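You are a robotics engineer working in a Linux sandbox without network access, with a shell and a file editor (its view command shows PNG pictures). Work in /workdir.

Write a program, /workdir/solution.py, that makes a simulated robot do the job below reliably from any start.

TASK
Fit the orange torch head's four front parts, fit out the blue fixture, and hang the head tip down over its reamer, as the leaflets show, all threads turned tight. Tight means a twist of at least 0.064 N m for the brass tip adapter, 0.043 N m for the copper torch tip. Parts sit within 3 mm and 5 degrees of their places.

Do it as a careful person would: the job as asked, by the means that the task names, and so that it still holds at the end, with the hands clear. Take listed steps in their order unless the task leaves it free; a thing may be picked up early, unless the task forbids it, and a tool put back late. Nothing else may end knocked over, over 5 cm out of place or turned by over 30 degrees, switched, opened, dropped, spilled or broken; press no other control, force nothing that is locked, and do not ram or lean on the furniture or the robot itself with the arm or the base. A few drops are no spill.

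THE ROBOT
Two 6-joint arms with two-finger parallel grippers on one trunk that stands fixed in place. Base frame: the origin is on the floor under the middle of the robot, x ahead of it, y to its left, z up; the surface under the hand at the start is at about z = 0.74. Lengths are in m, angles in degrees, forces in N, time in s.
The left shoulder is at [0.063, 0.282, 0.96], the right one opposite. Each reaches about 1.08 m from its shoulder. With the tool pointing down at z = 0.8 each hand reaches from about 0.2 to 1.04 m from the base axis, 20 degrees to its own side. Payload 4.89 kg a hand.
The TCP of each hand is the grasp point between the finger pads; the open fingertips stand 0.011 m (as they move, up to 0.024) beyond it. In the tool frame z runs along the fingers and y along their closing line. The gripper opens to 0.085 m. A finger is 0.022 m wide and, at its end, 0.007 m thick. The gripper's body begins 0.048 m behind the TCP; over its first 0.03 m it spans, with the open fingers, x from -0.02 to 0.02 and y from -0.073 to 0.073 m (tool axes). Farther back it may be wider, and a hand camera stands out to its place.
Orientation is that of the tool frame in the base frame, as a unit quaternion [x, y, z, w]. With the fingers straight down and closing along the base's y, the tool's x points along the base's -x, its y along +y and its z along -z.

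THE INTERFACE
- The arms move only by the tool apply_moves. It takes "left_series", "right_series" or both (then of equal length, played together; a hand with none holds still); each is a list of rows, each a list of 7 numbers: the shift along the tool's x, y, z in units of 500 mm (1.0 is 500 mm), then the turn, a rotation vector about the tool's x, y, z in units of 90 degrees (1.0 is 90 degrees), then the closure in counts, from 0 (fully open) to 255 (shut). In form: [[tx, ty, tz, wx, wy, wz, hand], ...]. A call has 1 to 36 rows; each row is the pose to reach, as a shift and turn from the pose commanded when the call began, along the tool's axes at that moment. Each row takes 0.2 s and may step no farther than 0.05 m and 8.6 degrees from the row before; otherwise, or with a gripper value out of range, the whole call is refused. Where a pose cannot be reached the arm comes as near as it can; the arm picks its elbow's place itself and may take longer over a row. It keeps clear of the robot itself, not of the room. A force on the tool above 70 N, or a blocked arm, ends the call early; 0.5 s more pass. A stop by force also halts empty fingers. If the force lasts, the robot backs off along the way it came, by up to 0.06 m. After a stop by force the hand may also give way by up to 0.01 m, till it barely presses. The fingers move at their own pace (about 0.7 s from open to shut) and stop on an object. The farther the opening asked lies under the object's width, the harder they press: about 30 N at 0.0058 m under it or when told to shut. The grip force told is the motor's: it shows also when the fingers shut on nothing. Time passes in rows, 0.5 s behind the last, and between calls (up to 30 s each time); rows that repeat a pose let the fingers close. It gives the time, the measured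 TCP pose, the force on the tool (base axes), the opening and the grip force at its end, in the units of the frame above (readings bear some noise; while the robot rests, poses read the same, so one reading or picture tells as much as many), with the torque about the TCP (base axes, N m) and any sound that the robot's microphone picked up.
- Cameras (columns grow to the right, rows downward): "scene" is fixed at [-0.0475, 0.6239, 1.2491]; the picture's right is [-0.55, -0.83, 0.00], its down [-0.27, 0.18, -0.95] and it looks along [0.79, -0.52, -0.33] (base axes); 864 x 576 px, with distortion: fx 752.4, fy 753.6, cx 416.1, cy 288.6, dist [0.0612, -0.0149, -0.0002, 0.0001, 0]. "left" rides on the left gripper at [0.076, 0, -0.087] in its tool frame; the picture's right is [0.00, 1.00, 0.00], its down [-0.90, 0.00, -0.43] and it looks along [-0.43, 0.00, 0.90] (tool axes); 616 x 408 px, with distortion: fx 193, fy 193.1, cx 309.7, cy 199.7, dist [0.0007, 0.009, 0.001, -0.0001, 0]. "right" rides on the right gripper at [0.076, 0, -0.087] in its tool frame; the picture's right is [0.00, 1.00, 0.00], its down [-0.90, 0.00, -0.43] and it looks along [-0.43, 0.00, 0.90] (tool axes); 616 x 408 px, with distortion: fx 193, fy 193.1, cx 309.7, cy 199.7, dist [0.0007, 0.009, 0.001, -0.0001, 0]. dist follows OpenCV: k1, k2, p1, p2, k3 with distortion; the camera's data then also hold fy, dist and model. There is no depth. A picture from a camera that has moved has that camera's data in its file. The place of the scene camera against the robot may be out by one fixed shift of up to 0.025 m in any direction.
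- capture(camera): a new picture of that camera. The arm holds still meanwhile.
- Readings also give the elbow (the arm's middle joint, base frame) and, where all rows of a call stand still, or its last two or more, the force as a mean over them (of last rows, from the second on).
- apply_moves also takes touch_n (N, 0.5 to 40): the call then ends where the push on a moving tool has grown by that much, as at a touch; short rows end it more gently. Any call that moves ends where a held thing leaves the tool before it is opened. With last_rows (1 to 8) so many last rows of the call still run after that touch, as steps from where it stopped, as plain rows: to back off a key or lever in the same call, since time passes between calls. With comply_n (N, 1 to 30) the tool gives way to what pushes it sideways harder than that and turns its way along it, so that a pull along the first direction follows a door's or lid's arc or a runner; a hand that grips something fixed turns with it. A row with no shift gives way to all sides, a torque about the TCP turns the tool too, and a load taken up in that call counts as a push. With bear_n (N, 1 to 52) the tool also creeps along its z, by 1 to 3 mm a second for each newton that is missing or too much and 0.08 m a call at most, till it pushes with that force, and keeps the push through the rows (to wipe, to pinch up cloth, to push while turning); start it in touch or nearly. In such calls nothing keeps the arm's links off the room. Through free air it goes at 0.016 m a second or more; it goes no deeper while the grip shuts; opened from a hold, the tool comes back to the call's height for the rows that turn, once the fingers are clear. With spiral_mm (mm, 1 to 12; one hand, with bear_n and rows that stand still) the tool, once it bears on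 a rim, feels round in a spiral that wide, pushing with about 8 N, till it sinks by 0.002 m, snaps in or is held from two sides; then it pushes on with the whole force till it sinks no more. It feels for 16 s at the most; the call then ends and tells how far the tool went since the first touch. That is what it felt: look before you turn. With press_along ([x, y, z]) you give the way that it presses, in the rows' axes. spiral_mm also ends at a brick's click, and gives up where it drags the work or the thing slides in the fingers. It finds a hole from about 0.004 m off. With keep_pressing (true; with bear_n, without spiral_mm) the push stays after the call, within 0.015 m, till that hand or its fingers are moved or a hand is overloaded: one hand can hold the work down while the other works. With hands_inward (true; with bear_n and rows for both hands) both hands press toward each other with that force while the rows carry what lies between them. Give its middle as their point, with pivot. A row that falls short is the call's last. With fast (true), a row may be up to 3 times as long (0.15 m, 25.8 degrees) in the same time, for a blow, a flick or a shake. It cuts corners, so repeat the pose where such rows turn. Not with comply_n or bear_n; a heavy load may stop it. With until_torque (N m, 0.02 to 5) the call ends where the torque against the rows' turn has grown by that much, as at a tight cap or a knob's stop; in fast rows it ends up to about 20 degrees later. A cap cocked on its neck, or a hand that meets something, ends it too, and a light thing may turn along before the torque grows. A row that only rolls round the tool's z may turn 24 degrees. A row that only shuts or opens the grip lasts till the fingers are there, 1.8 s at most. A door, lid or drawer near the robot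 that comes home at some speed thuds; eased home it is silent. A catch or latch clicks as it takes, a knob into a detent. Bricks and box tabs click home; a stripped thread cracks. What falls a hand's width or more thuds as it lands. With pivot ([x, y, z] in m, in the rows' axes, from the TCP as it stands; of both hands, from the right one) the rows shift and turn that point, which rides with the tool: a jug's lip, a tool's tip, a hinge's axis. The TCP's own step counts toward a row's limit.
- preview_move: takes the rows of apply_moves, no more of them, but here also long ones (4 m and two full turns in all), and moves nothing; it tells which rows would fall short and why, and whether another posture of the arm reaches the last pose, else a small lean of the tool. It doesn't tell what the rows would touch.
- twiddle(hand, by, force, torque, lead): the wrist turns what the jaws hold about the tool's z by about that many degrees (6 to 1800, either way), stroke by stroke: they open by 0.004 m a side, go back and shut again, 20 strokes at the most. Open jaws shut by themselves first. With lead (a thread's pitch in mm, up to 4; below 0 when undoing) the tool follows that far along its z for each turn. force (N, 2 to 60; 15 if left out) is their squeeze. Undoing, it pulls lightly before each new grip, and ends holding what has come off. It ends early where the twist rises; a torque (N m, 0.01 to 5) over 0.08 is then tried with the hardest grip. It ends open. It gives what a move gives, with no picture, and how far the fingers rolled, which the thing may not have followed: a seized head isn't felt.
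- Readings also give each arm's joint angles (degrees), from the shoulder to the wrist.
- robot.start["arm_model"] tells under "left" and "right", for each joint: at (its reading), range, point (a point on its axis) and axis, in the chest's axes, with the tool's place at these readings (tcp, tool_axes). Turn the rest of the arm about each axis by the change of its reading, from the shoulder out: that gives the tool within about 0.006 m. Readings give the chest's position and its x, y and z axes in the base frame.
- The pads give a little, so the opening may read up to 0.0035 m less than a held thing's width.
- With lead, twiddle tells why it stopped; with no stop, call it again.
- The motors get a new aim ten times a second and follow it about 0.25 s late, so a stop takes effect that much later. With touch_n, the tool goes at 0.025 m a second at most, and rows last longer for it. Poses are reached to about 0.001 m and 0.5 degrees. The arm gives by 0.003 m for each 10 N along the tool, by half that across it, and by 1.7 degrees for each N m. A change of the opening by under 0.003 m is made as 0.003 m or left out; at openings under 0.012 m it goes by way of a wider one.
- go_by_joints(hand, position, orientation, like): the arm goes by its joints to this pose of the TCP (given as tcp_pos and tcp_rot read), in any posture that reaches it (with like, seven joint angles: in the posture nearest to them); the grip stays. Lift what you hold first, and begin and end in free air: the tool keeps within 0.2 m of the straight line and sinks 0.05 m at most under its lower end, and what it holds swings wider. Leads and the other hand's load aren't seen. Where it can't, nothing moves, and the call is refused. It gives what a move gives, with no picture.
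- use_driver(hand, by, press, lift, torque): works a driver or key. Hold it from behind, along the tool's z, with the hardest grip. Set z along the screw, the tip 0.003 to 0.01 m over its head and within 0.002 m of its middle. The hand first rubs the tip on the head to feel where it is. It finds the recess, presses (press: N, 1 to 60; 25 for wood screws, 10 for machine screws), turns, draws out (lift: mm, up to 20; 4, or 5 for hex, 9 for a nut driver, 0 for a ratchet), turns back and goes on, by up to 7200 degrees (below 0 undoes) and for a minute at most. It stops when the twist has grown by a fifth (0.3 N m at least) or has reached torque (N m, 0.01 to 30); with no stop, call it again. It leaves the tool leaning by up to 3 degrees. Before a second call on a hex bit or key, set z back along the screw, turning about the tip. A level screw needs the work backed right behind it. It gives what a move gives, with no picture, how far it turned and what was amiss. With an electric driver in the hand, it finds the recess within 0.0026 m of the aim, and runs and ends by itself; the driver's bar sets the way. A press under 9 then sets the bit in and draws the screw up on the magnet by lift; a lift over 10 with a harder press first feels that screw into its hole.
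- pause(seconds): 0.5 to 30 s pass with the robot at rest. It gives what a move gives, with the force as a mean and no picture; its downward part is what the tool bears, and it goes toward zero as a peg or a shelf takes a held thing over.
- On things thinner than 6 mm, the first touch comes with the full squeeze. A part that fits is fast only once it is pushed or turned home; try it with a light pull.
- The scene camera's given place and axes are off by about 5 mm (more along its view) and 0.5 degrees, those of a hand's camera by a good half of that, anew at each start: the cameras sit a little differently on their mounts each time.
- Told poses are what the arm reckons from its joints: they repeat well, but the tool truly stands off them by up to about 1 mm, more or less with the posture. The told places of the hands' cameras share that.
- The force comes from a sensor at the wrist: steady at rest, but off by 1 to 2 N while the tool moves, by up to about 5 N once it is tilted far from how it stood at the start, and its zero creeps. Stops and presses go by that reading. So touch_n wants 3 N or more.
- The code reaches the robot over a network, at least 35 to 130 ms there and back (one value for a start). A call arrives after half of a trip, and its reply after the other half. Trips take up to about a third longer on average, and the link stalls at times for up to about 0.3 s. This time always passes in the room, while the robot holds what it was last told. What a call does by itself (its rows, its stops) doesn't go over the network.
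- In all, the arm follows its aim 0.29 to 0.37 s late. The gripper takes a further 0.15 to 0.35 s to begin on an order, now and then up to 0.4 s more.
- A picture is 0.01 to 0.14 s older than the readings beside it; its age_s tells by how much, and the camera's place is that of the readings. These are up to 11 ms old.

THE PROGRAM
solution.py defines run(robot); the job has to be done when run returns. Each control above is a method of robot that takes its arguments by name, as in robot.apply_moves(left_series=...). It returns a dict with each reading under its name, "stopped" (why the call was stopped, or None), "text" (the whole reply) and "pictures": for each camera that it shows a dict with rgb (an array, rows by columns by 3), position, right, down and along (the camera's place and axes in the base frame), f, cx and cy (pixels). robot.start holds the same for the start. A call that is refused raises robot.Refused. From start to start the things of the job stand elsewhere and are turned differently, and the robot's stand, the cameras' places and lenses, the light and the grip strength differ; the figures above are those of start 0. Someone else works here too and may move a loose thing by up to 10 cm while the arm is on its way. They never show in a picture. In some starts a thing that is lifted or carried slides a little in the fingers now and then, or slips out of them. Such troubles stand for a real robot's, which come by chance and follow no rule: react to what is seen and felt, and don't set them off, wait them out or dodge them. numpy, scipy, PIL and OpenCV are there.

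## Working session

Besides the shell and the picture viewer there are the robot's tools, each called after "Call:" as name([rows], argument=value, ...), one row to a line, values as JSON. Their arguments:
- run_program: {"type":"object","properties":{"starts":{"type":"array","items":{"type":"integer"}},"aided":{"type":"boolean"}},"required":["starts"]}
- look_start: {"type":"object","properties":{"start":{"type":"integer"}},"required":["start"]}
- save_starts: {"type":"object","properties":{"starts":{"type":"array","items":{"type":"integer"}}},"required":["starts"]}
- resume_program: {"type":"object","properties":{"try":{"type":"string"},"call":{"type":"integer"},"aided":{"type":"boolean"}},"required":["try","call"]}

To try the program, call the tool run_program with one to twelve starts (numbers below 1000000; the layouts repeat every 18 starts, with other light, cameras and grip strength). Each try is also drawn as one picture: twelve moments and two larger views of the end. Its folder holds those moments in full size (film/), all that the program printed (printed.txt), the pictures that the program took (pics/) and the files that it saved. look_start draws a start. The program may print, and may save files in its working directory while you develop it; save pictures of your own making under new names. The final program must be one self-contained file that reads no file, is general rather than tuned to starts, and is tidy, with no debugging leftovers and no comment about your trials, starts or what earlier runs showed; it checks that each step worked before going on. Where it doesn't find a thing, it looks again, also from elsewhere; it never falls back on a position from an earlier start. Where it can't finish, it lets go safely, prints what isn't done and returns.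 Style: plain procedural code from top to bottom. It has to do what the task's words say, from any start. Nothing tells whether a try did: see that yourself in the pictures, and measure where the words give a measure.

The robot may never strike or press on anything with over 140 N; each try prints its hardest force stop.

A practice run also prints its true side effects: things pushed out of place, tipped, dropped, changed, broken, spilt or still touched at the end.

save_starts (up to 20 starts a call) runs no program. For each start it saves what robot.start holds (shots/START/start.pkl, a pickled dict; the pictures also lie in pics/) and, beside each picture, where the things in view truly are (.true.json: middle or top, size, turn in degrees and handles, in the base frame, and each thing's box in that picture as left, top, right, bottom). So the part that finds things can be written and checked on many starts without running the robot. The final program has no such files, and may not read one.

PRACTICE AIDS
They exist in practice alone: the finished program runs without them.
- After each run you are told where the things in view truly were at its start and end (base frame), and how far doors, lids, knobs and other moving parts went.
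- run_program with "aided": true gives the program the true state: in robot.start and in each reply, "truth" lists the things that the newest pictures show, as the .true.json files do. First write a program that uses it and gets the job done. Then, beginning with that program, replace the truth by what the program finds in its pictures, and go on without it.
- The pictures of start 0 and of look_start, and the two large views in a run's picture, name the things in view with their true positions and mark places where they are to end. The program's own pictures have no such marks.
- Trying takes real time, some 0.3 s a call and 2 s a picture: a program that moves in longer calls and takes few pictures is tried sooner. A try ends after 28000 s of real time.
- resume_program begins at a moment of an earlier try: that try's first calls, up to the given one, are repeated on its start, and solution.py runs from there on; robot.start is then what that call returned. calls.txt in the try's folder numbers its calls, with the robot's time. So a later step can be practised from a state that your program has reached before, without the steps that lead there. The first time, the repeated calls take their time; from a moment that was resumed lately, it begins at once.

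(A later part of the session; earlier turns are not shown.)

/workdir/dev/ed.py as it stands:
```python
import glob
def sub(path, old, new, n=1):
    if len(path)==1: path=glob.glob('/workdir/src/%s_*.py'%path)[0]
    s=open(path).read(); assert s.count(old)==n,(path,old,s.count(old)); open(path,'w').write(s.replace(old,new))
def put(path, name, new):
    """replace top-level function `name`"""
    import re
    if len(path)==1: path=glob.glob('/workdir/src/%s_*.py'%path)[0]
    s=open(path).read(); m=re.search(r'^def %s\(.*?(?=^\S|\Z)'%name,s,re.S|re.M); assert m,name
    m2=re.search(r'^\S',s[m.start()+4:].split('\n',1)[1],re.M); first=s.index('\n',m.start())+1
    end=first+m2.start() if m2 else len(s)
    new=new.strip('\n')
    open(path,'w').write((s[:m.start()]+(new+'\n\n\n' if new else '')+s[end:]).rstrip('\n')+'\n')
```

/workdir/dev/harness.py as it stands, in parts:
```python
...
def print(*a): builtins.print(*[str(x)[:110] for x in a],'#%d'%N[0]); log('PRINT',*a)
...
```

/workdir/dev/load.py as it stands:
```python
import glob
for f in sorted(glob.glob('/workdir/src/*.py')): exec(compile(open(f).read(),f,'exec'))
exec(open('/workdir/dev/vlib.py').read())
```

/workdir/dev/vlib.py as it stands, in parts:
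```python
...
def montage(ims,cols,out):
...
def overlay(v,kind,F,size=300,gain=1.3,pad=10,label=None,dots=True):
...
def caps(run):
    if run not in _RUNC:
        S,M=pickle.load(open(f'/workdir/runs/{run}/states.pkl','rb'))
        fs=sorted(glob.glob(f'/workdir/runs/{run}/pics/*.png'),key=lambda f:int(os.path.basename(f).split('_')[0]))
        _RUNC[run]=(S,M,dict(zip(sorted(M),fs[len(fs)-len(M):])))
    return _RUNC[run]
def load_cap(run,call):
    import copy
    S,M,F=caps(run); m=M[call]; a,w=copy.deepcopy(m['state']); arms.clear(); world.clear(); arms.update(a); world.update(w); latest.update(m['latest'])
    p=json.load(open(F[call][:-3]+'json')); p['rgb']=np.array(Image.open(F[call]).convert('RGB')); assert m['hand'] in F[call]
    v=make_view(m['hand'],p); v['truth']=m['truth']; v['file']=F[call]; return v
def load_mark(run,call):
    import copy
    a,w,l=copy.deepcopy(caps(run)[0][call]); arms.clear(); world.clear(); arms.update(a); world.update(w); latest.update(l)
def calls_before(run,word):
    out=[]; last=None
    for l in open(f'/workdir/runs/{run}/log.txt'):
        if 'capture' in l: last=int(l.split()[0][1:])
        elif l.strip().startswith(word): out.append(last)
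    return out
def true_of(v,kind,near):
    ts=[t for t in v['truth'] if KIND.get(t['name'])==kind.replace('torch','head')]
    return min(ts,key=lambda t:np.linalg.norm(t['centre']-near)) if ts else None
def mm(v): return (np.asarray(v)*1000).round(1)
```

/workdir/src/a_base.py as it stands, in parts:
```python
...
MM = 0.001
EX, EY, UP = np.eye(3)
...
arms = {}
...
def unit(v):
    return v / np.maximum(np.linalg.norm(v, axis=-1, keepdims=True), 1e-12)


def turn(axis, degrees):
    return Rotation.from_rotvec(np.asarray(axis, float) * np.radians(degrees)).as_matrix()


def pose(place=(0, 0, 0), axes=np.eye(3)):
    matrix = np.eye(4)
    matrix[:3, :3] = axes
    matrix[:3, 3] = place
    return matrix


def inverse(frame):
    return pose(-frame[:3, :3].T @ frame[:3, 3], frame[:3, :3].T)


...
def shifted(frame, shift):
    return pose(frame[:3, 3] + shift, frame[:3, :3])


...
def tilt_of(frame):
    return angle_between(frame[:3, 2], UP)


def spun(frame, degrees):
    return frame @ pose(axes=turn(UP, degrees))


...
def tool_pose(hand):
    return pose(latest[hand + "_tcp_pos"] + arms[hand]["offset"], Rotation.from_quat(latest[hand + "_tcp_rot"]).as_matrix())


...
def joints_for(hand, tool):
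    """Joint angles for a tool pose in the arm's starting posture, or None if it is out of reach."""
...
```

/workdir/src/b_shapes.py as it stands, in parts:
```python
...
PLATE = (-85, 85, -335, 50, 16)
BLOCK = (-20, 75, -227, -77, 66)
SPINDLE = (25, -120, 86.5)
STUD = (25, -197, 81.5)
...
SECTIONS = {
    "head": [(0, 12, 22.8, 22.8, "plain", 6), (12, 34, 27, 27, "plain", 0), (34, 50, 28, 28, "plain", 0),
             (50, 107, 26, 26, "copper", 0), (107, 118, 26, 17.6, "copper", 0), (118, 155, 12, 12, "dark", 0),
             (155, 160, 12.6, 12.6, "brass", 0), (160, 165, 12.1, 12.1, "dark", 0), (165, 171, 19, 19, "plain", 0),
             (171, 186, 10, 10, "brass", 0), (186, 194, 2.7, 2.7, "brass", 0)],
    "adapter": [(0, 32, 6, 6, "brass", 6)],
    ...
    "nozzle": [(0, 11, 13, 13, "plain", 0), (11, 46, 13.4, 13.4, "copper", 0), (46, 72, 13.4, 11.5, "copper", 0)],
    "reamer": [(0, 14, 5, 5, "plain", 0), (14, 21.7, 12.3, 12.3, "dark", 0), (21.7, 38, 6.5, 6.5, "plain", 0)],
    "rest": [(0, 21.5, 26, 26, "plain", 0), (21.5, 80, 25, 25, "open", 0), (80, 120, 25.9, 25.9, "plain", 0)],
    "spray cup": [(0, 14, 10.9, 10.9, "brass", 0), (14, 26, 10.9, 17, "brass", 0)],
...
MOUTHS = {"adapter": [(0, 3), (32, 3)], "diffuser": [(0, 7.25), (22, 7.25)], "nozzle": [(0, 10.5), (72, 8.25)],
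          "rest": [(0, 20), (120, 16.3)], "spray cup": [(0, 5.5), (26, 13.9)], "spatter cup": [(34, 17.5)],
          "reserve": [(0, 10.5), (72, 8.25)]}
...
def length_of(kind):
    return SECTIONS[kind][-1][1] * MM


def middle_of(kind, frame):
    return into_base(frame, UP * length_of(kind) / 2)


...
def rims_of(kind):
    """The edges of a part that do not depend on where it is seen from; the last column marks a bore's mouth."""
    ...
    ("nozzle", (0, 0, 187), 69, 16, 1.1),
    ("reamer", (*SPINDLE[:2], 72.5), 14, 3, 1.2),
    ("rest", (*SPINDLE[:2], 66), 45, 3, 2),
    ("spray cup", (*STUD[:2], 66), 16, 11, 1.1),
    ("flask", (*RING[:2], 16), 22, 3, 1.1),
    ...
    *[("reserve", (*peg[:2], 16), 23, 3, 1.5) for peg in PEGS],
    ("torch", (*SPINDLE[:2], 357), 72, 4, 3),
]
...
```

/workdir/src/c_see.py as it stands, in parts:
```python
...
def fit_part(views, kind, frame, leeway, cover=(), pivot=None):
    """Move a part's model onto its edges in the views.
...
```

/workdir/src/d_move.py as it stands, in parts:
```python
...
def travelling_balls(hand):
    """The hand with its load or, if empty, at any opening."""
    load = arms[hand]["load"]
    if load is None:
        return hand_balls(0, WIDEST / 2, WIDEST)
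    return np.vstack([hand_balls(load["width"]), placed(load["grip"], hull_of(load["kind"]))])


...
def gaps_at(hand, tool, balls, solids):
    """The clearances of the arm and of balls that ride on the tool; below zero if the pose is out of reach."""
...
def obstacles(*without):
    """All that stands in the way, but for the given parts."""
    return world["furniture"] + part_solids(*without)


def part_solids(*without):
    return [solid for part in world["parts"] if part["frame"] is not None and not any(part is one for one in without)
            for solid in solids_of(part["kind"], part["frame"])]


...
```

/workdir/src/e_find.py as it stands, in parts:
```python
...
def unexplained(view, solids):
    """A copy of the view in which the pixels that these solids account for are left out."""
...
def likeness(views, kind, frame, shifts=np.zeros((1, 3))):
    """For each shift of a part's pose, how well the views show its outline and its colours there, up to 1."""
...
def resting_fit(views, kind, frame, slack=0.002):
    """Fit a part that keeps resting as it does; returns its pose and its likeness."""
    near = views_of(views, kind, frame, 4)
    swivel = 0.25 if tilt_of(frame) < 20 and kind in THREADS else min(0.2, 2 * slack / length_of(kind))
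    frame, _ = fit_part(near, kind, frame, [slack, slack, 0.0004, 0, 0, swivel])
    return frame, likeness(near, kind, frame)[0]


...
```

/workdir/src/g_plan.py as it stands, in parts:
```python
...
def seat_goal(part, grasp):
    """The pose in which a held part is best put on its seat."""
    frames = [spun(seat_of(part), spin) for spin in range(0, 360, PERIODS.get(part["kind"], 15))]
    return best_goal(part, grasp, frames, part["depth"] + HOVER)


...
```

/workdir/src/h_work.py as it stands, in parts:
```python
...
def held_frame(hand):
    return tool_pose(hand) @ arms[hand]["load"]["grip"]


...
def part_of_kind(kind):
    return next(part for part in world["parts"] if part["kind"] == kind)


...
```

View /workdir/v/a.png

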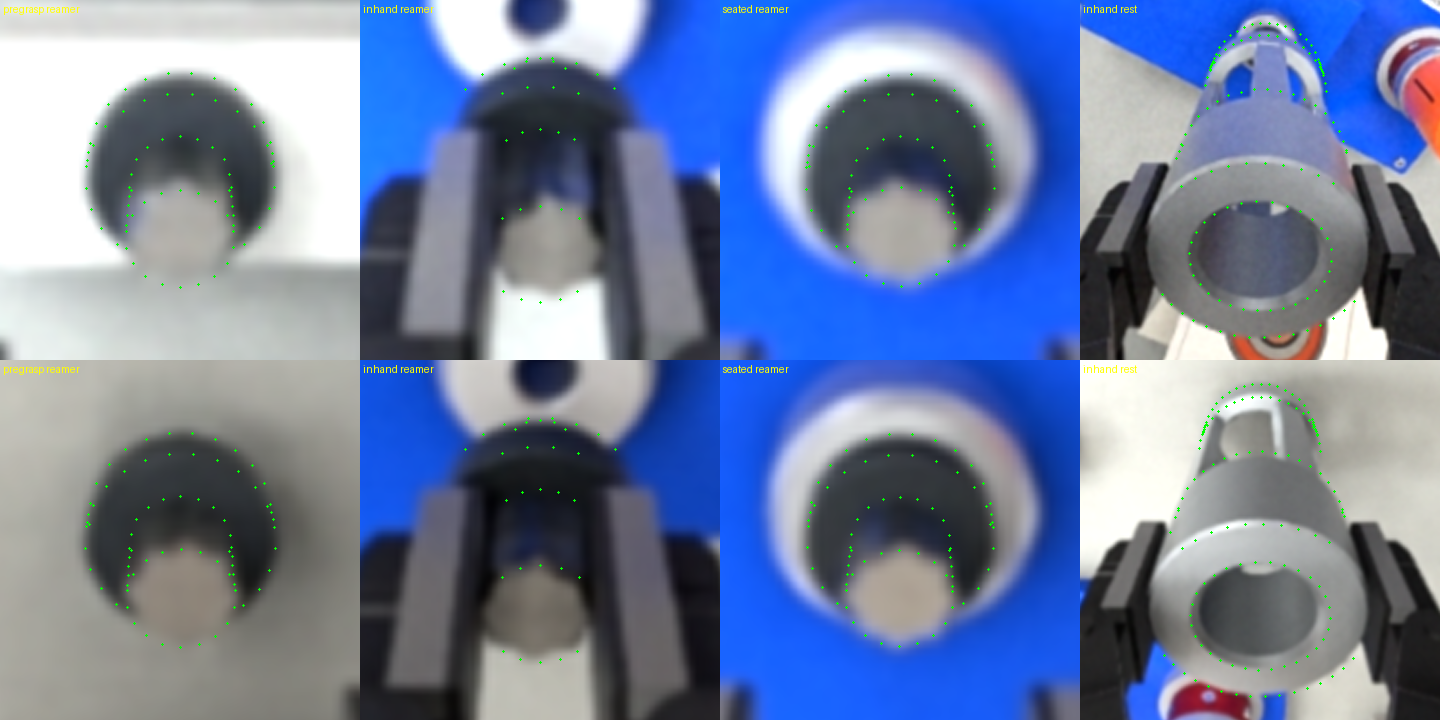

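```bash
cd /workdir && cat > /tmp/a.py <<'EOF'
exec(open('/workdir/dev/load.py').read())
import copy
def gather(k):
    D=[]
    for run in ('015_start11','015_start0'):
        for w in ('pregrasp '+k,'inhand '+k):
            cs=calls_before(run,w)
            if k=='rest' and run[-1]=='0': cs=cs[:1]+cs[1::2][:3] if 'inhand' in w else cs[:2]
            for c in cs:
                v=load_cap(run,c); p=part_of_kind(k)
                F=held_frame(v['hand']) if 'inhand' in w else p['frame']
                t=true_of(v,k,F[:3,3]); F=F.copy()
                if 'inhand' not in w: F[2,3]=t['centre'][2]-length_of(k)/2; F,_=fit_part([v],k,F,[.002,.002,0,0,0,0])
                print(run,w,mm(middle_of(k,F)-t['centre']),t['size'],t['centre'])
                D.append((v,F,copy.deepcopy(arms)))
    return D
def score(k,D):
    rims_of.cache_clear(); s=[]
    for v,F,a in D:
        arms.update(a); s.append(fit_part([v],k,F,[.0004,.0004,.0001,.002,.002,0])[1])
    return np.mean(s)
def opt(k,x,setter):
    D=gather(k); x=np.array(x,float); setter(x); best=score(k,D); print(best)
    for st in (1,1,.5,.5,.25):
        for i in range(len(x)):
            for d in (-st,st):
                for n in range(4):
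                    y=x.copy(); y[i]+=d; setter(y); s=score(k,D)
                    if s>best+.001: x,best=y,s
                    else: break
        print(x,best)
def s1(x): SECTIONS['reamer']=[(0,x[0],5,5,'plain',0),(x[0],x[1],x[3],x[3],'dark',0),(x[1],x[2],x[4],x[4],'plain',0)]
opt('reamer',[14,19,36.5,12.3,6.5],s1)
def s2(x): SECTIONS['rest']=[(0,x[0],x[1],x[1],'plain',0),(x[0],x[2],25,25,'open',0),(x[2],x[3],x[4],x[4],'plain',0)]; MOUTHS['rest']=[(0,20),(x[3],x[5])]
opt('rest',[21.5,26,80,120,25.9,16.3],s2)
EOF
OMP_NUM_THREADS=1 python3 /tmp/a.py
```

```text
015_start11 pregrasp reamer [ 0.9  0.7 -0. ] [0.025, 0.025, 0.038] [0.78, 0.325, 0.763]
015_start11 inhand reamer [0.2 0.1 0.7] [0.025, 0.025, 0.038] [0.75, 0.066, 0.875]
015_start0 pregrasp reamer [ 0.  -1.4 -0. ] [0.025, 0.025, 0.038] [0.761, 0.333, 0.759]
015_start0 inhand reamer [ 0.2 -1.1  0.7] [0.025, 0.025, 0.038] [0.798, 0.064, 0.876]
0.5322042538557334
[14.  23.  36.5 12.3  6.5] 0.6210646528077323
[14.  23.  36.5 12.3  6.5] 0.6210646528077323
[14.5 23.5 36.5 12.3  6.5] 0.6338335721900784
[14.5 23.5 36.5 12.3  6.5] 0.6338335721900784
[14.5  23.5  36.75 12.05  6.5 ] 0.6387819234816092
015_start11 pregrasp rest [ 0.6  0.5 -0. ] [0.052, 0.052, 0.12] [0.836, -0.027, 0.8]
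015_start11 inhand rest [-1.1  0.9 -0.1] [0.052, 0.052, 0.12] [0.751, 0.065, 0.941]
015_start0 pregrasp rest [-1.3 -2.1 -0. ] [0.052, 0.052, 0.12] [0.625, -0.253, 0.8]
015_start0 pregrasp rest [ 0.3 -1.5 -0. ] [0.052, 0.052, 0.12] [0.585, 0.216, 0.8]
015_start0 inhand rest [ 0.8 -0.5 -0.1] [0.052, 0.052, 0.12] [0.586, 0.215, 0.829]
015_start0 inhand rest [-0.1 -1.2  0.2] [0.052, 0.052, 0.12] [0.799, 0.063, 0.941]
015_start0 inhand rest [-0.5 -1.3 -0.1] [0.052, 0.052, 0.12] [0.8, 0.064, 0.941]
015_start0 inhand rest [-0.2 -1.8 -0. ] [0.052, 0.052, 0.12] [0.8, 0.065, 0.94]
0.5491195896163685
[ 20.5  26.   84.  120.   25.9  16.3] 0.580165035885398
[ 20.5  26.   86.  120.   25.9  16.3] 0.600233827062604
[ 20.   26.   85.5 120.   25.9  15.8] 0.6164941701213029
[ 20.   26.   85.5 120.   25.9  15.8] 0.6164941701213029
[ 20.    26.25  85.5  120.    25.9   15.8 ] 0.6182823680276797
```

```bash
cd /workdir && python3 - <<'EOF'
exec(open('dev/ed.py').read())
sub('b','BLOCK = (-20, 75, -227, -77, 66)','BLOCK = (-20, 75, -227, -77, 70)')
sub('b','[(0, 14, 5, 5, "plain", 0), (14, 21.7, 12.3, 12.3, "dark", 0), (21.7, 38, 6.5, 6.5, "plain", 0)]','[(0, 14.3, 5, 5, "plain", 0), (14.3, 23.5, 12.2, 12.2, "dark", 0), (23.5, 37, 6.5, 6.5, "plain", 0)]')
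sub('b','[(0, 21.5, 26, 26, "plain", 0), (21.5, 80, 25, 25, "open", 0), (80, 120, 25.9, 25.9, "plain", 0)]','[(0, 20, 26, 26, "plain", 0), (20, 85.5, 25, 25, "open", 0), (85.5, 120, 25.9, 25.9, "plain", 0)]')
sub('b','(120, 16.3)','(120, 15.8)')
sub('b','(*SPINDLE[:2], 72.5)','(*SPINDLE[:2], 73)')
sub('b','("rest", (*SPINDLE[:2], 66), 45, 3, 2)','("rest", (*SPINDLE[:2], 70), 42, 3, 2)')
sub('b','("spray cup", (*STUD[:2], 66), 16, 11, 1.1)','("spray cup", (*STUD[:2], 70), 12, 7, 1.1)')
sub('b','(*SPINDLE[:2], 357)','(*SPINDLE[:2], 361.5)')
EOF
cat > /tmp/a.py <<'EOF'
exec(open('/workdir/dev/load.py').read())
ims=[]
for run in ('015_start11','016_start11'):
    c=calls_before(run,'inhand torch')[0]; v=load_cap(run,c); hand=v['hand']; tool=tool_pose(hand); F0=held_frame(hand); best=(0,None)
    for sl in range(-40,41,8):
        frame=F0@pose(UP*sl*MM)
        across = unit(np.cross(tool[:3, 1], frame[:3, 2]))
        pivot = pose(tool[:3,3], np.c_[across, np.cross(frame[:3, 2], across), frame[:3, 2]])
        t0=time.time(); F,s=fit_part([v],'torch',frame,[0.003, 0.0004, 0.004, 0.004, 0.1, 0],pivot=pivot)
        t=true_of(v,'head',F[:3,3]); print(sl,'%.2f like %.2f'%(s,likeness([unexplained(v,[])],'torch',F)[0]),mm(middle_of('head',F)-t['centre']),'%.1f'%tilt_of(F),'%.2fs'%(time.time()-t0))
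        if s>best[0]: best=(s,F)
    ims.append(overlay(v,'torch',best[1],500))
    ims.append(Image.open(v['file']))
montage(ims,2,'/workdir/v/a.png')
EOF
OMP_NUM_THREADS=1 python3 /tmp/a.py
```

```text
-40 0.32 like 0.20 [-2.6  0.5 10.4] 177.3 0.22s
-32 0.53 like 0.51 [-0.4  0.8 -1.1] 179.1 0.07s
-24 0.48 like 0.51 [-0.7  0.8 -1.2] 179.1 0.07s
-16 0.38 like 0.36 [-1.2  1.  -8.9] 178.5 0.08s
-8 0.32 like 0.17 [ -2.6   1.3 -20.7] 177.8 0.07s
0 0.26 like 0.12 [  2.1  -0.5 -27.5] 178.5 0.08s
8 0.25 like 0.09 [ -1.1  -0.1 -38.9] 177.6 0.08s
16 0.24 like 0.09 [ -0.6  -0.  -50.6] 177.3 0.07s
24 0.31 like 0.13 [ -1.9   0.5 -54.9] 177.6 0.07s
32 0.30 like 0.14 [ -3.1   1.1 -56.5] 177.0 0.06s
40 0.28 like 0.09 [ -4.8   1.5 -70.4] 177.5 0.06s
-40 0.28 like 0.21 [ 1.1  0.1 26. ] 179.5 0.10s
-32 0.33 like 0.26 [ 0.1  0.4 20.1] 179.2 0.07s
-24 0.37 like 0.46 [2.2 0.1 6.1] 179.5 0.08s
-16 0.52 like 0.60 [-0.4  0.8 -1.4] 179.6 0.08s
-8 0.40 like 0.51 [0.9 0.1 0.2] 178.6 0.09s
0 0.38 like 0.20 [ -1.5   1.2 -17.7] 178.7 0.09s
8 0.33 like 0.20 [  0.6   0.2 -16.5] 179.1 0.08s
16 0.33 like 0.19 [ -2.6   1.6 -33.3] 177.5 0.08s
24 0.33 like 0.15 [ -7.9   2.6 -43.8] 176.2 0.07s
32 0.34 like 0.16 [ -3.4   1.3 -49.3] 179.6 0.07s
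40 0.37 like 0.22 [ -4.9   1.9 -55.7] 179.8 0.07s
(1116, 1000)
```

View /workdir/v/a.png

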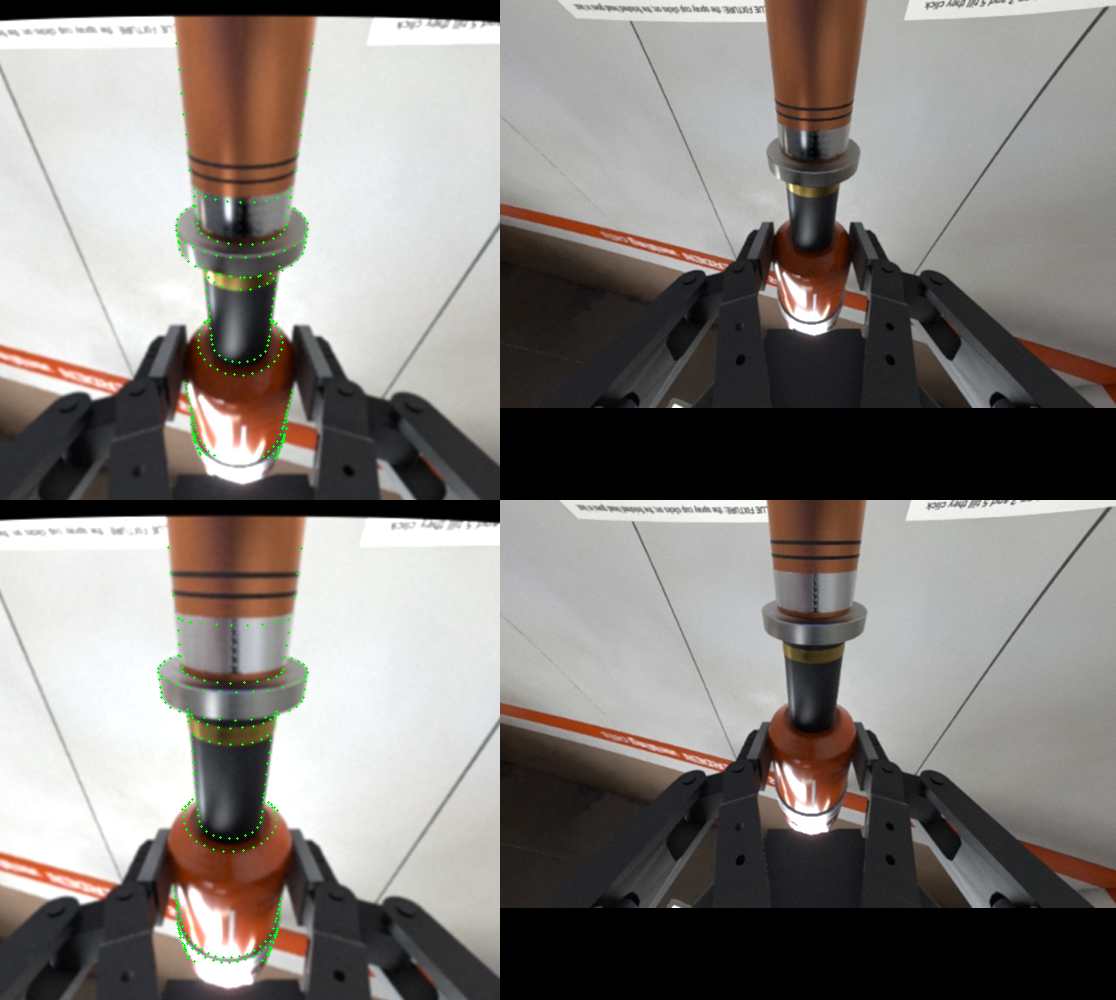

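```bash
cd /workdir && ls shots shots/13 shots/13/pics; python3 - <<'EOF'
import json,glob
for s in (13,2):
    T={}
    for f in sorted(glob.glob(f'shots/{s}/pics/*.true.json')):
        d=json.load(open(f)); d=d if isinstance(d,list) else d.get('things',d)
        for t in d: T[(t['name'],tuple(t['centre']))]=t
    for t in T.values(): print({k:v for k,v in t.items() if k!='box'})
EOF
cat runs/015_start11/printed.txt | head; ls runs/015_start11
```

```text
shots:
0
1
10
11
12
13
14
15
16
17
18
19
2
3
4
5
6
7
8
9

shots/13:
pics
start.pkl

shots/13/pics:
000_left.json
000_left.png
000_left.true.json
000_right.json
000_right.png
000_right.true.json
000_scene.json
000_scene.png
000_scene.true.json
{'name': 'reamer', 'centre': [0.731, 0.375, 0.763], 'size': [0.025, 0.025, 0.038], 'yaw': -92.0, 'tilt': 0, 'foot_top_z': [0.744, 0.782]}
{'name': 'head rest', 'centre': [0.642, -0.176, 0.8], 'size': [0.052, 0.052, 0.12], 'yaw': -29.0, 'tilt': 0, 'foot_top_z': [0.74, 0.86]}
{'name': 'small oil flask', 'centre': [0.778, -0.31, 0.786], 'size': [0.038, 0.038, 0.093], 'yaw': -88.0, 'tilt': 0, 'foot_top_z': [0.74, 0.833]}
{'name': 'yellow spatter cup', 'centre': [0.749, -0.148, 0.757], 'size': [0.05, 0.04, 0.034], 'yaw': -138.0, 'tilt': 0, 'foot_top_z': [0.74, 0.774]}
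{'name': 'silver reserve nozzle', 'centre': [0.473, -0.187, 0.776], 'size': [0.027, 0.027, 0.072], 'yaw': 12.0, 'tilt': 0, 'foot_top_z': [0.74, 0.812]}
{'name': 'silver reserve nozzle', 'centre': [0.487, -0.056, 0.776], 'size': [0.027, 0.027, 0.072], 'yaw': -50.0, 'tilt': 0, 'foot_top_z': [0.74, 0.812]}
{'name': 'silver reserve nozzle', 'centre': [0.817, -0.248, 0.776], 'size': [0.027, 0.027, 0.072], 'yaw': 129.0, 'tilt': 0, 'foot_top_z': [0.74, 0.812]}
{'name': 'orange torch head', 'centre': [0.533, 0.443, 0.766], 'size': [0.056, 0.056, 0.194], 'yaw': 170.0, 'tilt': 92, 'foot_top_z': [0.726, 0.807]}
{'name': 'brass spray cup', 'centre': [0.621, -0.378, 0.753], 'size': [0.034, 0.034, 0.026], 'yaw': -64.0, 'tilt': 0, 'foot_top_z': [0.74, 0.766]}
{'name': 'brass tip adapter', 'centre': [0.616, 0.296, 0.756], 'size': [0.012, 0.014, 0.032], 'yaw': 85.0, 'tilt': 0, 'foot_top_z': [0.74, 0.772]}
{'name': 'white gas diffuser', 'centre': [0.499, 0.153, 0.751], 'size': [0.02, 0.02, 0.022], 'yaw': -137.0, 'tilt': 0, 'foot_top_z': [0.74, 0.762]}
{'name': 'copper torch tip', 'centre': [0.73, 0.425, 0.766], 'size': [0.011, 0.01, 0.029], 'yaw': -90.0, 'tilt': 0, 'foot_top_z': [0.752, 0.781]}
{'name': 'copper torch nozzle', 'centre': [0.493, 0.443, 0.776], 'size': [0.027, 0.027, 0.072], 'yaw': 65.0, 'tilt': 0, 'foot_top_z': [0.74, 0.812]}
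{'name': 'fixture leaflet', 'centre': [0.949, -0.2, 0.873], 'size': [0.42, 0.193, 0.265], 'yaw': -90.0, 'tilt': 0, 'foot_top_z': [0.74, 1.005]}
{'name': 'reamer', 'centre': [0.785, 0.127, 0.753], 'size': [0.025, 0.025, 0.038], 'yaw': -25.0, 'tilt': 111, 'foot_top_z': [0.73, 0.776]}
{'name': 'head rest', 'centre': [0.858, -0.44, 0.8], 'size': [0.052, 0.052, 0.12], 'yaw': -8.0, 'tilt': 0, 'foot_top_z': [0.74, 0.86]}
{'name': 'small oil flask', 'centre': [0.899, -0.06, 0.786], 'size': [0.038, 0.038, 0.093], 'yaw': -60.0, 'tilt': 0, 'foot_top_z': [0.74, 0.833]}
{'name': 'yellow spatter cup', 'centre': [0.868, -0.203, 0.757], 'size': [0.05, 0.04, 0.034], 'yaw': -42.0, 'tilt': 0, 'foot_top_z': [0.74, 0.774]}
{'name': 'silver reserve nozzle', 'centre': [0.591, -0.387, 0.776], 'size': [0.027, 0.027, 0.072], 'yaw': 68.0, 'tilt': 0, 'foot_top_z': [0.74, 0.812]}
{'name': 'silver reserve nozzle', 'centre': [0.686, -0.503, 0.776], 'size': [0.027, 0.027, 0.072], 'yaw': -92.0, 'tilt': 0, 'foot_top_z': [0.74, 0.812]}
{'name': 'silver reserve nozzle', 'centre': [0.77, -0.446, 0.776], 'size': [0.027, 0.027, 0.072], 'yaw': -48.0, 'tilt': 0, 'foot_top_z': [0.74, 0.812]}
{'name': 'orange torch head', 'centre': [0.725, 0.035, 0.853], 'size': [0.056, 0.056, 0.194], 'yaw': -90.0, 'tilt': 0, 'foot_top_z': [0.756, 0.95]}
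{'name': 'brass spray cup', 'centre': [0.59, -0.1, 0.753], 'size': [0.034, 0.034, 0.026], 'yaw': -118.0, 'tilt': 0, 'foot_top_z': [0.74, 0.766]}
{'name': 'brass tip adapter', 'centre': [0.581, -0.189, 0.756], 'size': [0.012, 0.014, 0.032], 'yaw': -63.0, 'tilt': 0, 'foot_top_z': [0.74, 0.772]}
{'name': 'white gas diffuser', 'centre': [0.848, -0.001, 0.751], 'size': [0.02, 0.02, 0.022], 'yaw': 6.0, 'tilt': 0, 'foot_top_z': [0.74, 0.762]}
{'name': 'copper torch tip', 'centre': [0.81, 0.151, 0.745], 'size': [0.011, 0.01, 0.029], 'yaw': 11.0, 'tilt': 90, 'foot_top_z': [0.74, 0.75]}
{'name': 'copper torch nozzle', 'centre': [0.624, -0.008, 0.776], 'size': [0.027, 0.027, 0.072], 'yaw': 140.0, 'tilt': 0, 'foot_top_z': [0.74, 0.812]}
All done. #369
calls.txt
film
film.png
log.txt
pics
printed.txt
solution.py
states.pkl
```

```bash
cd /workdir && grep -v "^   #" runs/015_start3/log.txt | tail -32 | head -8 | cut -c1-200; cat > /tmp/a.py <<'EOF'
exec(open('/workdir/dev/load.py').read())
ims=[]; run='015_start3'
S,M,Fi=caps(run); load_mark(run,max(S)); F=part_of_kind('adapter')['frame']
for c in sorted(M)[-3:]:
    v=load_cap(run,c); ims.append(overlay(v,'adapter',F,400,dots=False,pad=14))
im=Image.open('/workdir/start0/pics/000_scene.png').crop((20,200,320,400)).resize((1200,800),Image.LANCZOS)
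montage(ims+[im],3,'/workdir/v/a.png')
EOF
OMP_NUM_THREADS=1 python3 /tmp/a.py
```

```text
  sight rest 3 0.46 [ 838.3 -211.6  799.8] tilt 0.0 az -76
  inspected rest True [ 838.3 -211.6  799.8] tilt 0.0 az -76 ERR [-0.7 -0.6 -0.2] true tilt 0
  sight tip 3 0.63 [779.2 324.5 766.3] tilt 0.0 az -85
  inspected tip True [779.2 324.5 766.3] tilt 0.0 az -85 ERR [-0.8 -0.5  0.3] true tilt 0
MARK adapter 55 real 254
  grasp adapter seat left cost 2.2 room 0.02 [ 0.  -0.  34.5] lean 0.0 side 0.0
  pregrasp adapter like 0.61 moved [ 1.9 -0.2  0. ] [761.6 401.8 755.8] tilt 0.0 az -60 ERR [-0.4 -0.2 -0.2] true tilt 0
PRINT adapter: stopped in row 5 (left hand): the held thing left the tool; the commanded pose is now the measured one
(1200, 1200)
```

View /workdir/v/a.png

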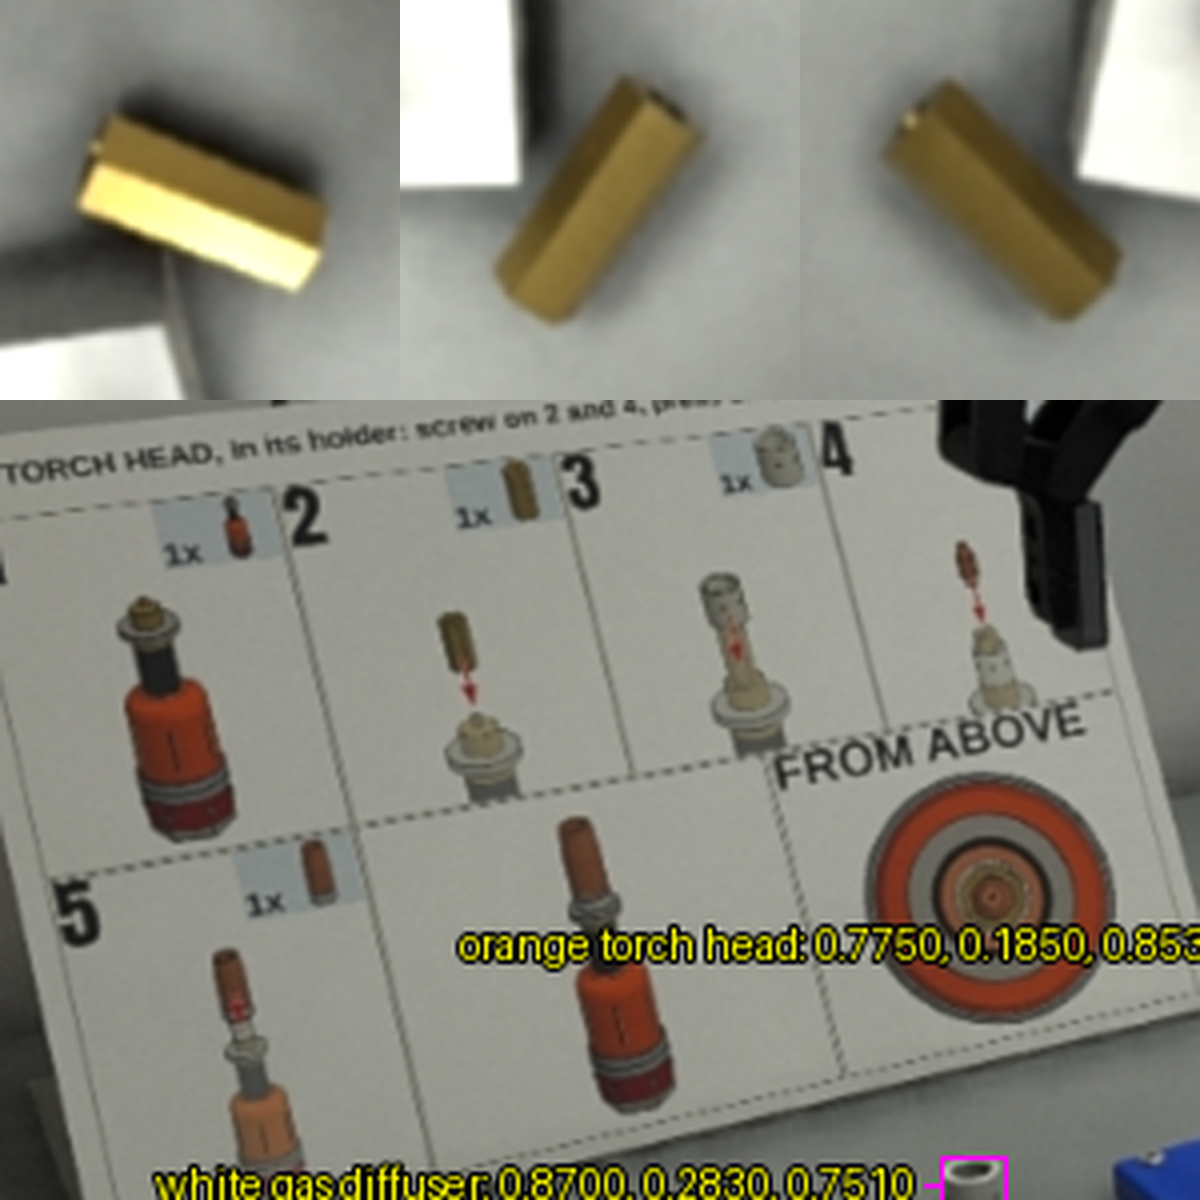

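```bash
cd /workdir && grep -n -A16 "MARK rest" runs/015_start0/log.txt | head -24 | cut -c1-170; cat > /tmp/a.py <<'EOF'
exec(open('/workdir/dev/load.py').read())
run='015_start0'
c=calls_before(run,'pregrasp rest')[0]; v=load_cap(run,c); p=part_of_kind('rest'); tool=shifted(p['frame']@inverse(p['grip']),UP*.035); p['frame']=None; arms['left']['load']=p
goal=shifted(seat_goal(p,p),UP*.075)@inverse(p['grip'])
print(joints_for('left',tool),joints_for('left',goal))
for T in (tool,shifted(tool,UP*.05),shifted(tool,UP*.1),shifted(tool,UP*.2),goal):
    g=gaps_at('left',T,travelling_balls('left'),obstacles()); print(len(g),g.argmin(),g.min())
print(arms['right']['parked']); print(arms['left']['points'],arms['left']['range'],arms['left']['tool_length'])
EOF
OMP_NUM_THREADS=1 python3 /tmp/a.py
```

```text
239:MARK rest 174 real 604
240-  grasp rest seat left cost 2.6 room 0.02 [  0.    0.  110.7] lean 0.0 side 0.0
241-  SLOW choose_grasp 4
242-   #175 t551  l n12 [0.6218, -0.2544, 0.9094] F[0.1, 0.3, -0.1] w72.5 g0 
243-   #176 capture left
244-  pregrasp rest like 0.47 moved [ 0.1 -0.1 -0. ] [ 623.6 -255.1  800.2] tilt 0.0 az -5 ERR [-1.4 -2.1  0.2] true tilt 0
245-   #177 t552  l n3 [0.6243, -0.2554, 0.8895] F[-0.2, -0.4, 0.2] w72.5 g0 
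246-   #178 t553 {'touch_n': 8} l n1 [0.6235, -0.255, 0.8896] F[0.1, -0.5, 0.2] w72.5 g0 
247-   #179 t556 {'touch_n': 6} l n10 [0.6233, -0.2549, 0.8511] F[0.1, -0.4, 0.7] w72.5 g0 
248-   #180 t558  l n1 [0.6235, -0.2548, 0.8512] F[0.2, -0.1, 0.4] w52.0 g30 
249-   #181 t560  l n5 [0.6235, -0.2547, 0.8853] F[0.4, 0.1, -2.6] w52.0 g30 
250-PRINT rest: there is no clear way for the left hand
251-   #182 t562 pause{'seconds': 1.0} l n0 [0.6236, -0.2547, 0.8852] F[0.3, -0.1, -3.0] w52.0 g30 
252-   #183 t565  l n9 [0.6245, -0.2543, 0.9509] F[0.3, -0.4, -2.7] w52.0 g30 
253-PRINT rest: there is no clear way for the left hand
254-   #184 t567 pause{'seconds': 1.0} l n0 [0.6244, -0.2543, 0.9509] F[0.0, -0.8, -2.7] w52.0 g29 
255-   #185 t569  l n9 [0.6227, -0.2537, 1.0007] F[0.8, -0.3, -3.0] w52.0 g30 left hand out of reach, approached as far as the arm can: row 8 (row 8: joint 3 at its end (
--
263:MARK rest 191 real 652
264-  grasp rest seat left cost 1.5 room 0.02 [  0.    0.  110.7] lean 0.0 side 0.0
265-   #192 t588  l n3 [0.585, 0.2146, 0.9095] F[0.3, 0.1, 0.2] w72.5 g0 
266-   #193 capture left
267-  pregrasp rest like 0.44 moved [ 0.2  0.2 -0.1] [585.4 214.6 799.9] tilt 0.0 az -90 ERR [ 0.4 -1.4 -0.1] true tilt 0
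268-   #194 t590  l n3 [0.5853, 0.2143, 0.8899] F[0.7, -0.2, 0.1] w72.5 g0 
[41.3819 62.7789 31.0926 93.8715 89.9973 -3.6233] [16.392  48.4638 42.7199 91.1836 89.9973  1.0926]
52 50 0.027942799442713127
52 50 0.027942799442713377
52 0 -1.0
52 0 -1.0
52 0 0.03
[(array([[ 0.9593,  0.2824,  0.    ,  0.1654],
       [-0.2824,  0.9593,  0.    , -0.3939],
       [ 0.    ,  0.    ,  1.    ,  1.161 ],
       [ 0.    ,  0.    ,  0.    ,  1.    ]]), array([0.3177, 0.21  , 0.273 ]))]
[[0.06   0.4201 0.9601]
 [0.063  0.2821 0.9601]
 [0.1246 0.4145 1.3802]
 [0.505  0.4227 1.2859]
 [0.5077 0.2957 1.2859]
 [0.6077 0.2978 1.1859]] [[-170.  170.]
 [ -95.  112.]
 [   2.  164.]
 [ -66.  273.]
 [-170.  170.]
 [-175.  175.]] 0.24209774395988168
```

```bash
cd /workdir && for s in 0 11; do grep -A12 -E "pregrasp (adapter|tip|reamer)" runs/015_start$s/log.txt | grep -oE "pregrasp [a-z]*| w[0-9.]* g[0-9]*" | tr '\n' ' '; echo; grep -E "twiddle" runs/015_start$s/log.txt | cut -c1-330;  grep seated runs/015_start$s/log.txt | cut -c1-150; done; cat > /tmp/a.py <<'EOF'
exec(open('/workdir/dev/load.py').read())
for run in ('015_start0','015_start3','015_start11'):
  for k in ('adapter','tip'):
    for c in calls_before(run,'pregrasp '+k):
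        v=load_cap(run,c); p=part_of_kind(k); t=true_of(v,k,p['frame'][:3,3]); u=unexplained(v,part_solids(p)); F,_=resting_fit([u],k,p['frame'],.0025)
        F=pose(F[:3,3],turn(UP,t['yaw']))
        r=[fit_part([u],k,spun(F,s),[.0005,.0005,.0003,0,0,0.01]) for s in range(0,60,5)]
        print(run,k,' '.join('%.2f'%x[1] for x in r),'|',' '.join('%.2f'%likeness([u],k,x[0])[0] for x in r))
EOF
OMP_NUM_THREADS=1 python3 /tmp/a.py
```

```text
pregrasp adapter  w31.9 g0  w31.9 g0  w12.0 g30  w12.0 g30  w12.0 g29  w12.0 g30  w12.0 g30  w12.0 g29 pregrasp tip  w29.5 g0  w29.5 g0  w29.5 g0  w9.6 g30  w9.6 g30  w9.6 g30  w9.6 g30  w9.6 g30  w9.6 g30 pregrasp reamer  w33.1 g0  w33.1 g0  w13.9 g30  w13.9 g30  w13.9 g30  w13.9 g30  w13.9 g30  w13.9 g30 
   #59 t177 twiddle{'by': 300, 'force': 20, 'torque': 0.11, 'lead': 1.0} l n0 [0.7747, 0.1834, 0.9794] F[0.0, -0.2, 0.2] w19.2 g0 fingers rolled: 300.0 | strokes: 3
   #67 t251 twiddle{'by': 900, 'force': 20, 'torque': 0.11, 'lead': 1.0} l n0 [0.7752, 0.1839, 0.9789] F[0.2, -0.5, -0.3] w19.2 g0 fingers rolled: 786.0 | strokes: 7 | stopped: the twist at the wrist rose to the torque asked for
   #122 t371 twiddle{'by': 300, 'force': 20, 'torque': 0.075, 'lead': 1.0} l n0 [0.7755, 0.1842, 1.0048] F[-0.1, -0.2, 0.4] w15.6 g0 fingers rolled: 300.0 | strokes: 3
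   #131 t445 twiddle{'by': 900, 'force': 20, 'torque': 0.075, 'lead': 1.0} l n0 [0.775, 0.1836, 1.0037] F[0.4, -0.6, 0.0] w15.6 g0 fingers rolled: 761.0 | strokes: 7 | stopped: the twist at the wrist rose to the torque asked for
  seated adapter share 0.79 [-0.1 -0.   2.5] [774.8 183.1 960.5] tilt 0.2 az 62 ERR [-0.2 -1.9  0.5] true tilt 0
  seated adapter share 0.74 [ 0.2 -0.1  0. ] [775.2 183.  958. ] tilt 0.2 az 51 ERR [ 0.2 -2.   0. ] true tilt 0
  seated diffuser share 0.89 [-0.1  0.3  1.6] [774.8 183.3 954.6] tilt 0.1 az -170 ERR [-0.2 -1.7  0.6] true tilt 0
  seated diffuser share 0.82 [0.1 0.2 0. ] [775.  183.2 953. ] tilt 0.2 az -169 ERR [-0.  -1.8  0. ] true tilt 0
  seated tip share 0.63 [-1.7 -0.3  3.5] [774.  183.1 985. ] tilt 3.1 az 24 ERR [-1.  -1.9  1. ] true tilt 0
  seated tip share 0.59 [-1.4 -0.1  0.1] [774.3 183.1 981.5] tilt 3.1 az 14 ERR [-0.7 -1.9 -0.5] true tilt 0
  seated nozzle share 0.82 [ 0.1 -0.1  7.1] [775.2 183.  970.1] tilt 0.2 az 15 ERR [ 0.2 -2.   0.1] true tilt 0
  seated nozzle share 0.79 [ 0.3 -0.4  0. ] [775.4 182.9 963. ] tilt 0.5 az 36 ERR [ 0.4 -2.1 -1. ] true tilt 0
  seated reamer share 0.73 [ 1.4 -0.  -1.6] [800.6  62.8 829.9] tilt 0.6 az -156 ERR [ 0.6 -2.2 -2.1] true tilt 0
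pregrasp adapter  w32.0 g0  w32.0 g0  w32.0 g0  w32.0 g0  w32.0 g0  w13.7 g26  w13.7 g26  w12.1 g25  w12.1 g26 pregrasp tip  w29.5 g0  w29.5 g0  w29.5 g0  w10.8 g26  w10.8 g26  w10.8 g26  w10.8 g25  w10.8 g26 pregrasp reamer  w33.7 g0  w33.7 g0  w14.0 g26  w14.0 g26  w14.0 g26  w14.0 g26  w14.0 g26  w14.0 g26 
   #85 t228 twiddle{'by': 300, 'force': 20, 'torque': 0.11, 'lead': 1.0} l n0 [0.7263, 0.1852, 0.9799] F[-0.4, -0.1, 0.6] w19.3 g0 fingers rolled: 300.0 | strokes: 3
   #94 t300 twiddle{'by': 900, 'force': 20, 'torque': 0.11, 'lead': 1.0} l n0 [0.7257, 0.1859, 0.9775] F[-0.3, -0.4, 0.8] w19.3 g0 fingers rolled: 782.0 | strokes: 7 | stopped: the twist at the wrist rose to the torque asked for
   #145 t420 twiddle{'by': 300, 'force': 20, 'torque': 0.075, 'lead': 1.0} l n0 [0.7252, 0.185, 1.0046] F[-0.1, -0.4, 0.1] w17.6 g0 fingers rolled: 300.0 | strokes: 3
   #153 t491 twiddle{'by': 900, 'force': 20, 'torque': 0.075, 'lead': 1.0} l n0 [0.723, 0.1858, 1.001] F[-0.2, -0.6, 0.6] w17.6 g0 fingers rolled: 794.0 | strokes: 7 | stopped: the twist at the wrist rose to the torque asked for
  seated head share 0.64 [-1.9  0.7  1.4] [724.1 186.2 854.4] tilt 0.3 az -21 ERR [-0.9  1.2  1.4] true tilt 0
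  seated adapter share 0.77 [0.4 0.  2.9] [725.9 185.9 960.9] tilt 0.6 az 98 ERR [0.9 0.9 0.9] true tilt 0
  seated adapter share 0.75 [ 0.2 -0.2 -0. ] [725.7 185.6 958. ] tilt 0.5 az 99 ERR [ 0.7  0.6 -0. ] true tilt 0
  seated diffuser share 0.79 [-0.3 -0.2  1.3] [725.2 185.5 954.3] tilt 0.4 az 153 ERR [0.2 0.5 0.3] true tilt 0
  seated diffuser share 0.84 [ 0.3 -0.1  0.1] [725.8 185.6 953.1] tilt 0.4 az 165 ERR [0.8 0.6 0.1] true tilt 0
  seated tip share 0.65 [ 0.  -0.1  2.7] [725.5 185.6 984.2] tilt 0.4 az -158 ERR [0.5 0.6 0.2] true tilt 0
  seated tip share 0.62 [-0.2 -0.8  0. ] [725.3 184.9 981.5] tilt 0.3 az -178 ERR [ 0.3 -0.1 -0.5] true tilt 0
  seated nozzle share 0.78 [-0.5 -0.5  8.8] [725.3 185.5 971.8] tilt 0.7 az 54 ERR [ 0.3  0.5 -0.2] true tilt 1
  seated nozzle share 0.76 [-0.4 -1.   0. ] [725.4 184.9 963. ] tilt 0.6 az 45 ERR [ 0.4 -0.1 -1. ] true tilt 0
  seated reamer share 0.72 [ 1.3 -0.2 -1. ] [751.5  65.5 830.5] tilt 0.3 az 121 ERR [ 1.5  0.5 -1.5] true tilt 0
  seated rest share 0.74 [ 0.  -0.1  3. ] [750.3  65.7 869. ] tilt 0.1 az 62 ERR [ 0.3  0.7 -1. ] true tilt 0
  seated spray cup share 0.90 [0.7 0.1 5.5] [750.7 -11.3 824.5] tilt 0.1 az 79 ERR [0.7 0.7 0.5] true tilt 0
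  seated spray cup share 0.66 [1.7 1.4 0.4] [751.7  -9.9 819.4] tilt 0.1 az 118 ERR [ 1.7  2.1 -3.6] true tilt 0
  seated flask share 0.86 [ 0.2  0.2 -0.4] [771.8 -99.3 802.1] tilt 0.2 az 175 ERR [0.8 0.7 0.1] true tilt 0
  seated spatter cup share 0.85 [ 1.1 -0.6 -1.4] [ 682.9 -101.8  771.6] tilt 0.1 az 14 ERR [ 0.9  0.2 -1.4] true tilt 0
  seated reserve share 0.71 [ 0.6 -0.6  0.7] [665.9  95.3 792.7] tilt 0.1 az 120 ERR [-0.1  0.3  0.7] true tilt 0
  seated reserve share 0.73 [ 0.7 -0.7  0.8] [665.7  38.  792.8] tilt 0.3 az -134 ERR [0.7 1.  0.8] true tilt 0
  seated reserve share 0.72 [ 0.5 -0.5  0.4] [665.3 -18.7 792.4] tilt 0.2 az -157 ERR [0.3 1.3 0.4] true tilt 0
  seated torch share 0.44 [ 1.  -0.1 -4.4] [749.9  66.  995.7] tilt 179.2 az 159 ERR [-0.1  1.  -9.3] true tilt 180
015_start0 adapter 0.64 0.64 0.66 0.67 0.74 0.78 0.76 0.72 0.68 0.67 0.65 0.64 | 0.52 0.52 0.53 0.54 0.56 0.57 0.58 0.57 0.56 0.54 0.53 0.52
015_start0 tip 0.63 0.62 0.63 0.64 0.66 0.70 0.72 0.73 0.74 0.71 0.70 0.66 | 0.49 0.50 0.51 0.52 0.54 0.55 0.54 0.53 0.52 0.51 0.50 0.49
015_start3 adapter 0.71 0.69 0.70 0.73 0.81 0.85 0.86 0.84 0.84 0.82 0.80 0.77 | 0.56 0.55 0.55 0.57 0.60 0.61 0.62 0.63 0.62 0.61 0.59 0.58
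015_start11 adapter 0.70 0.70 0.70 0.71 0.72 0.76 0.78 0.81 0.81 0.77 0.73 0.72 | 0.56 0.57 0.59 0.61 0.63 0.64 0.64 0.63 0.62 0.59 0.56 0.55
015_start11 tip 0.61 0.62 0.63 0.67 0.70 0.72 0.75 0.74 0.71 0.68 0.61 0.60 | 0.57 0.57 0.57 0.58 0.59 0.58 0.58 0.59 0.59 0.58 0.57 0.57
```

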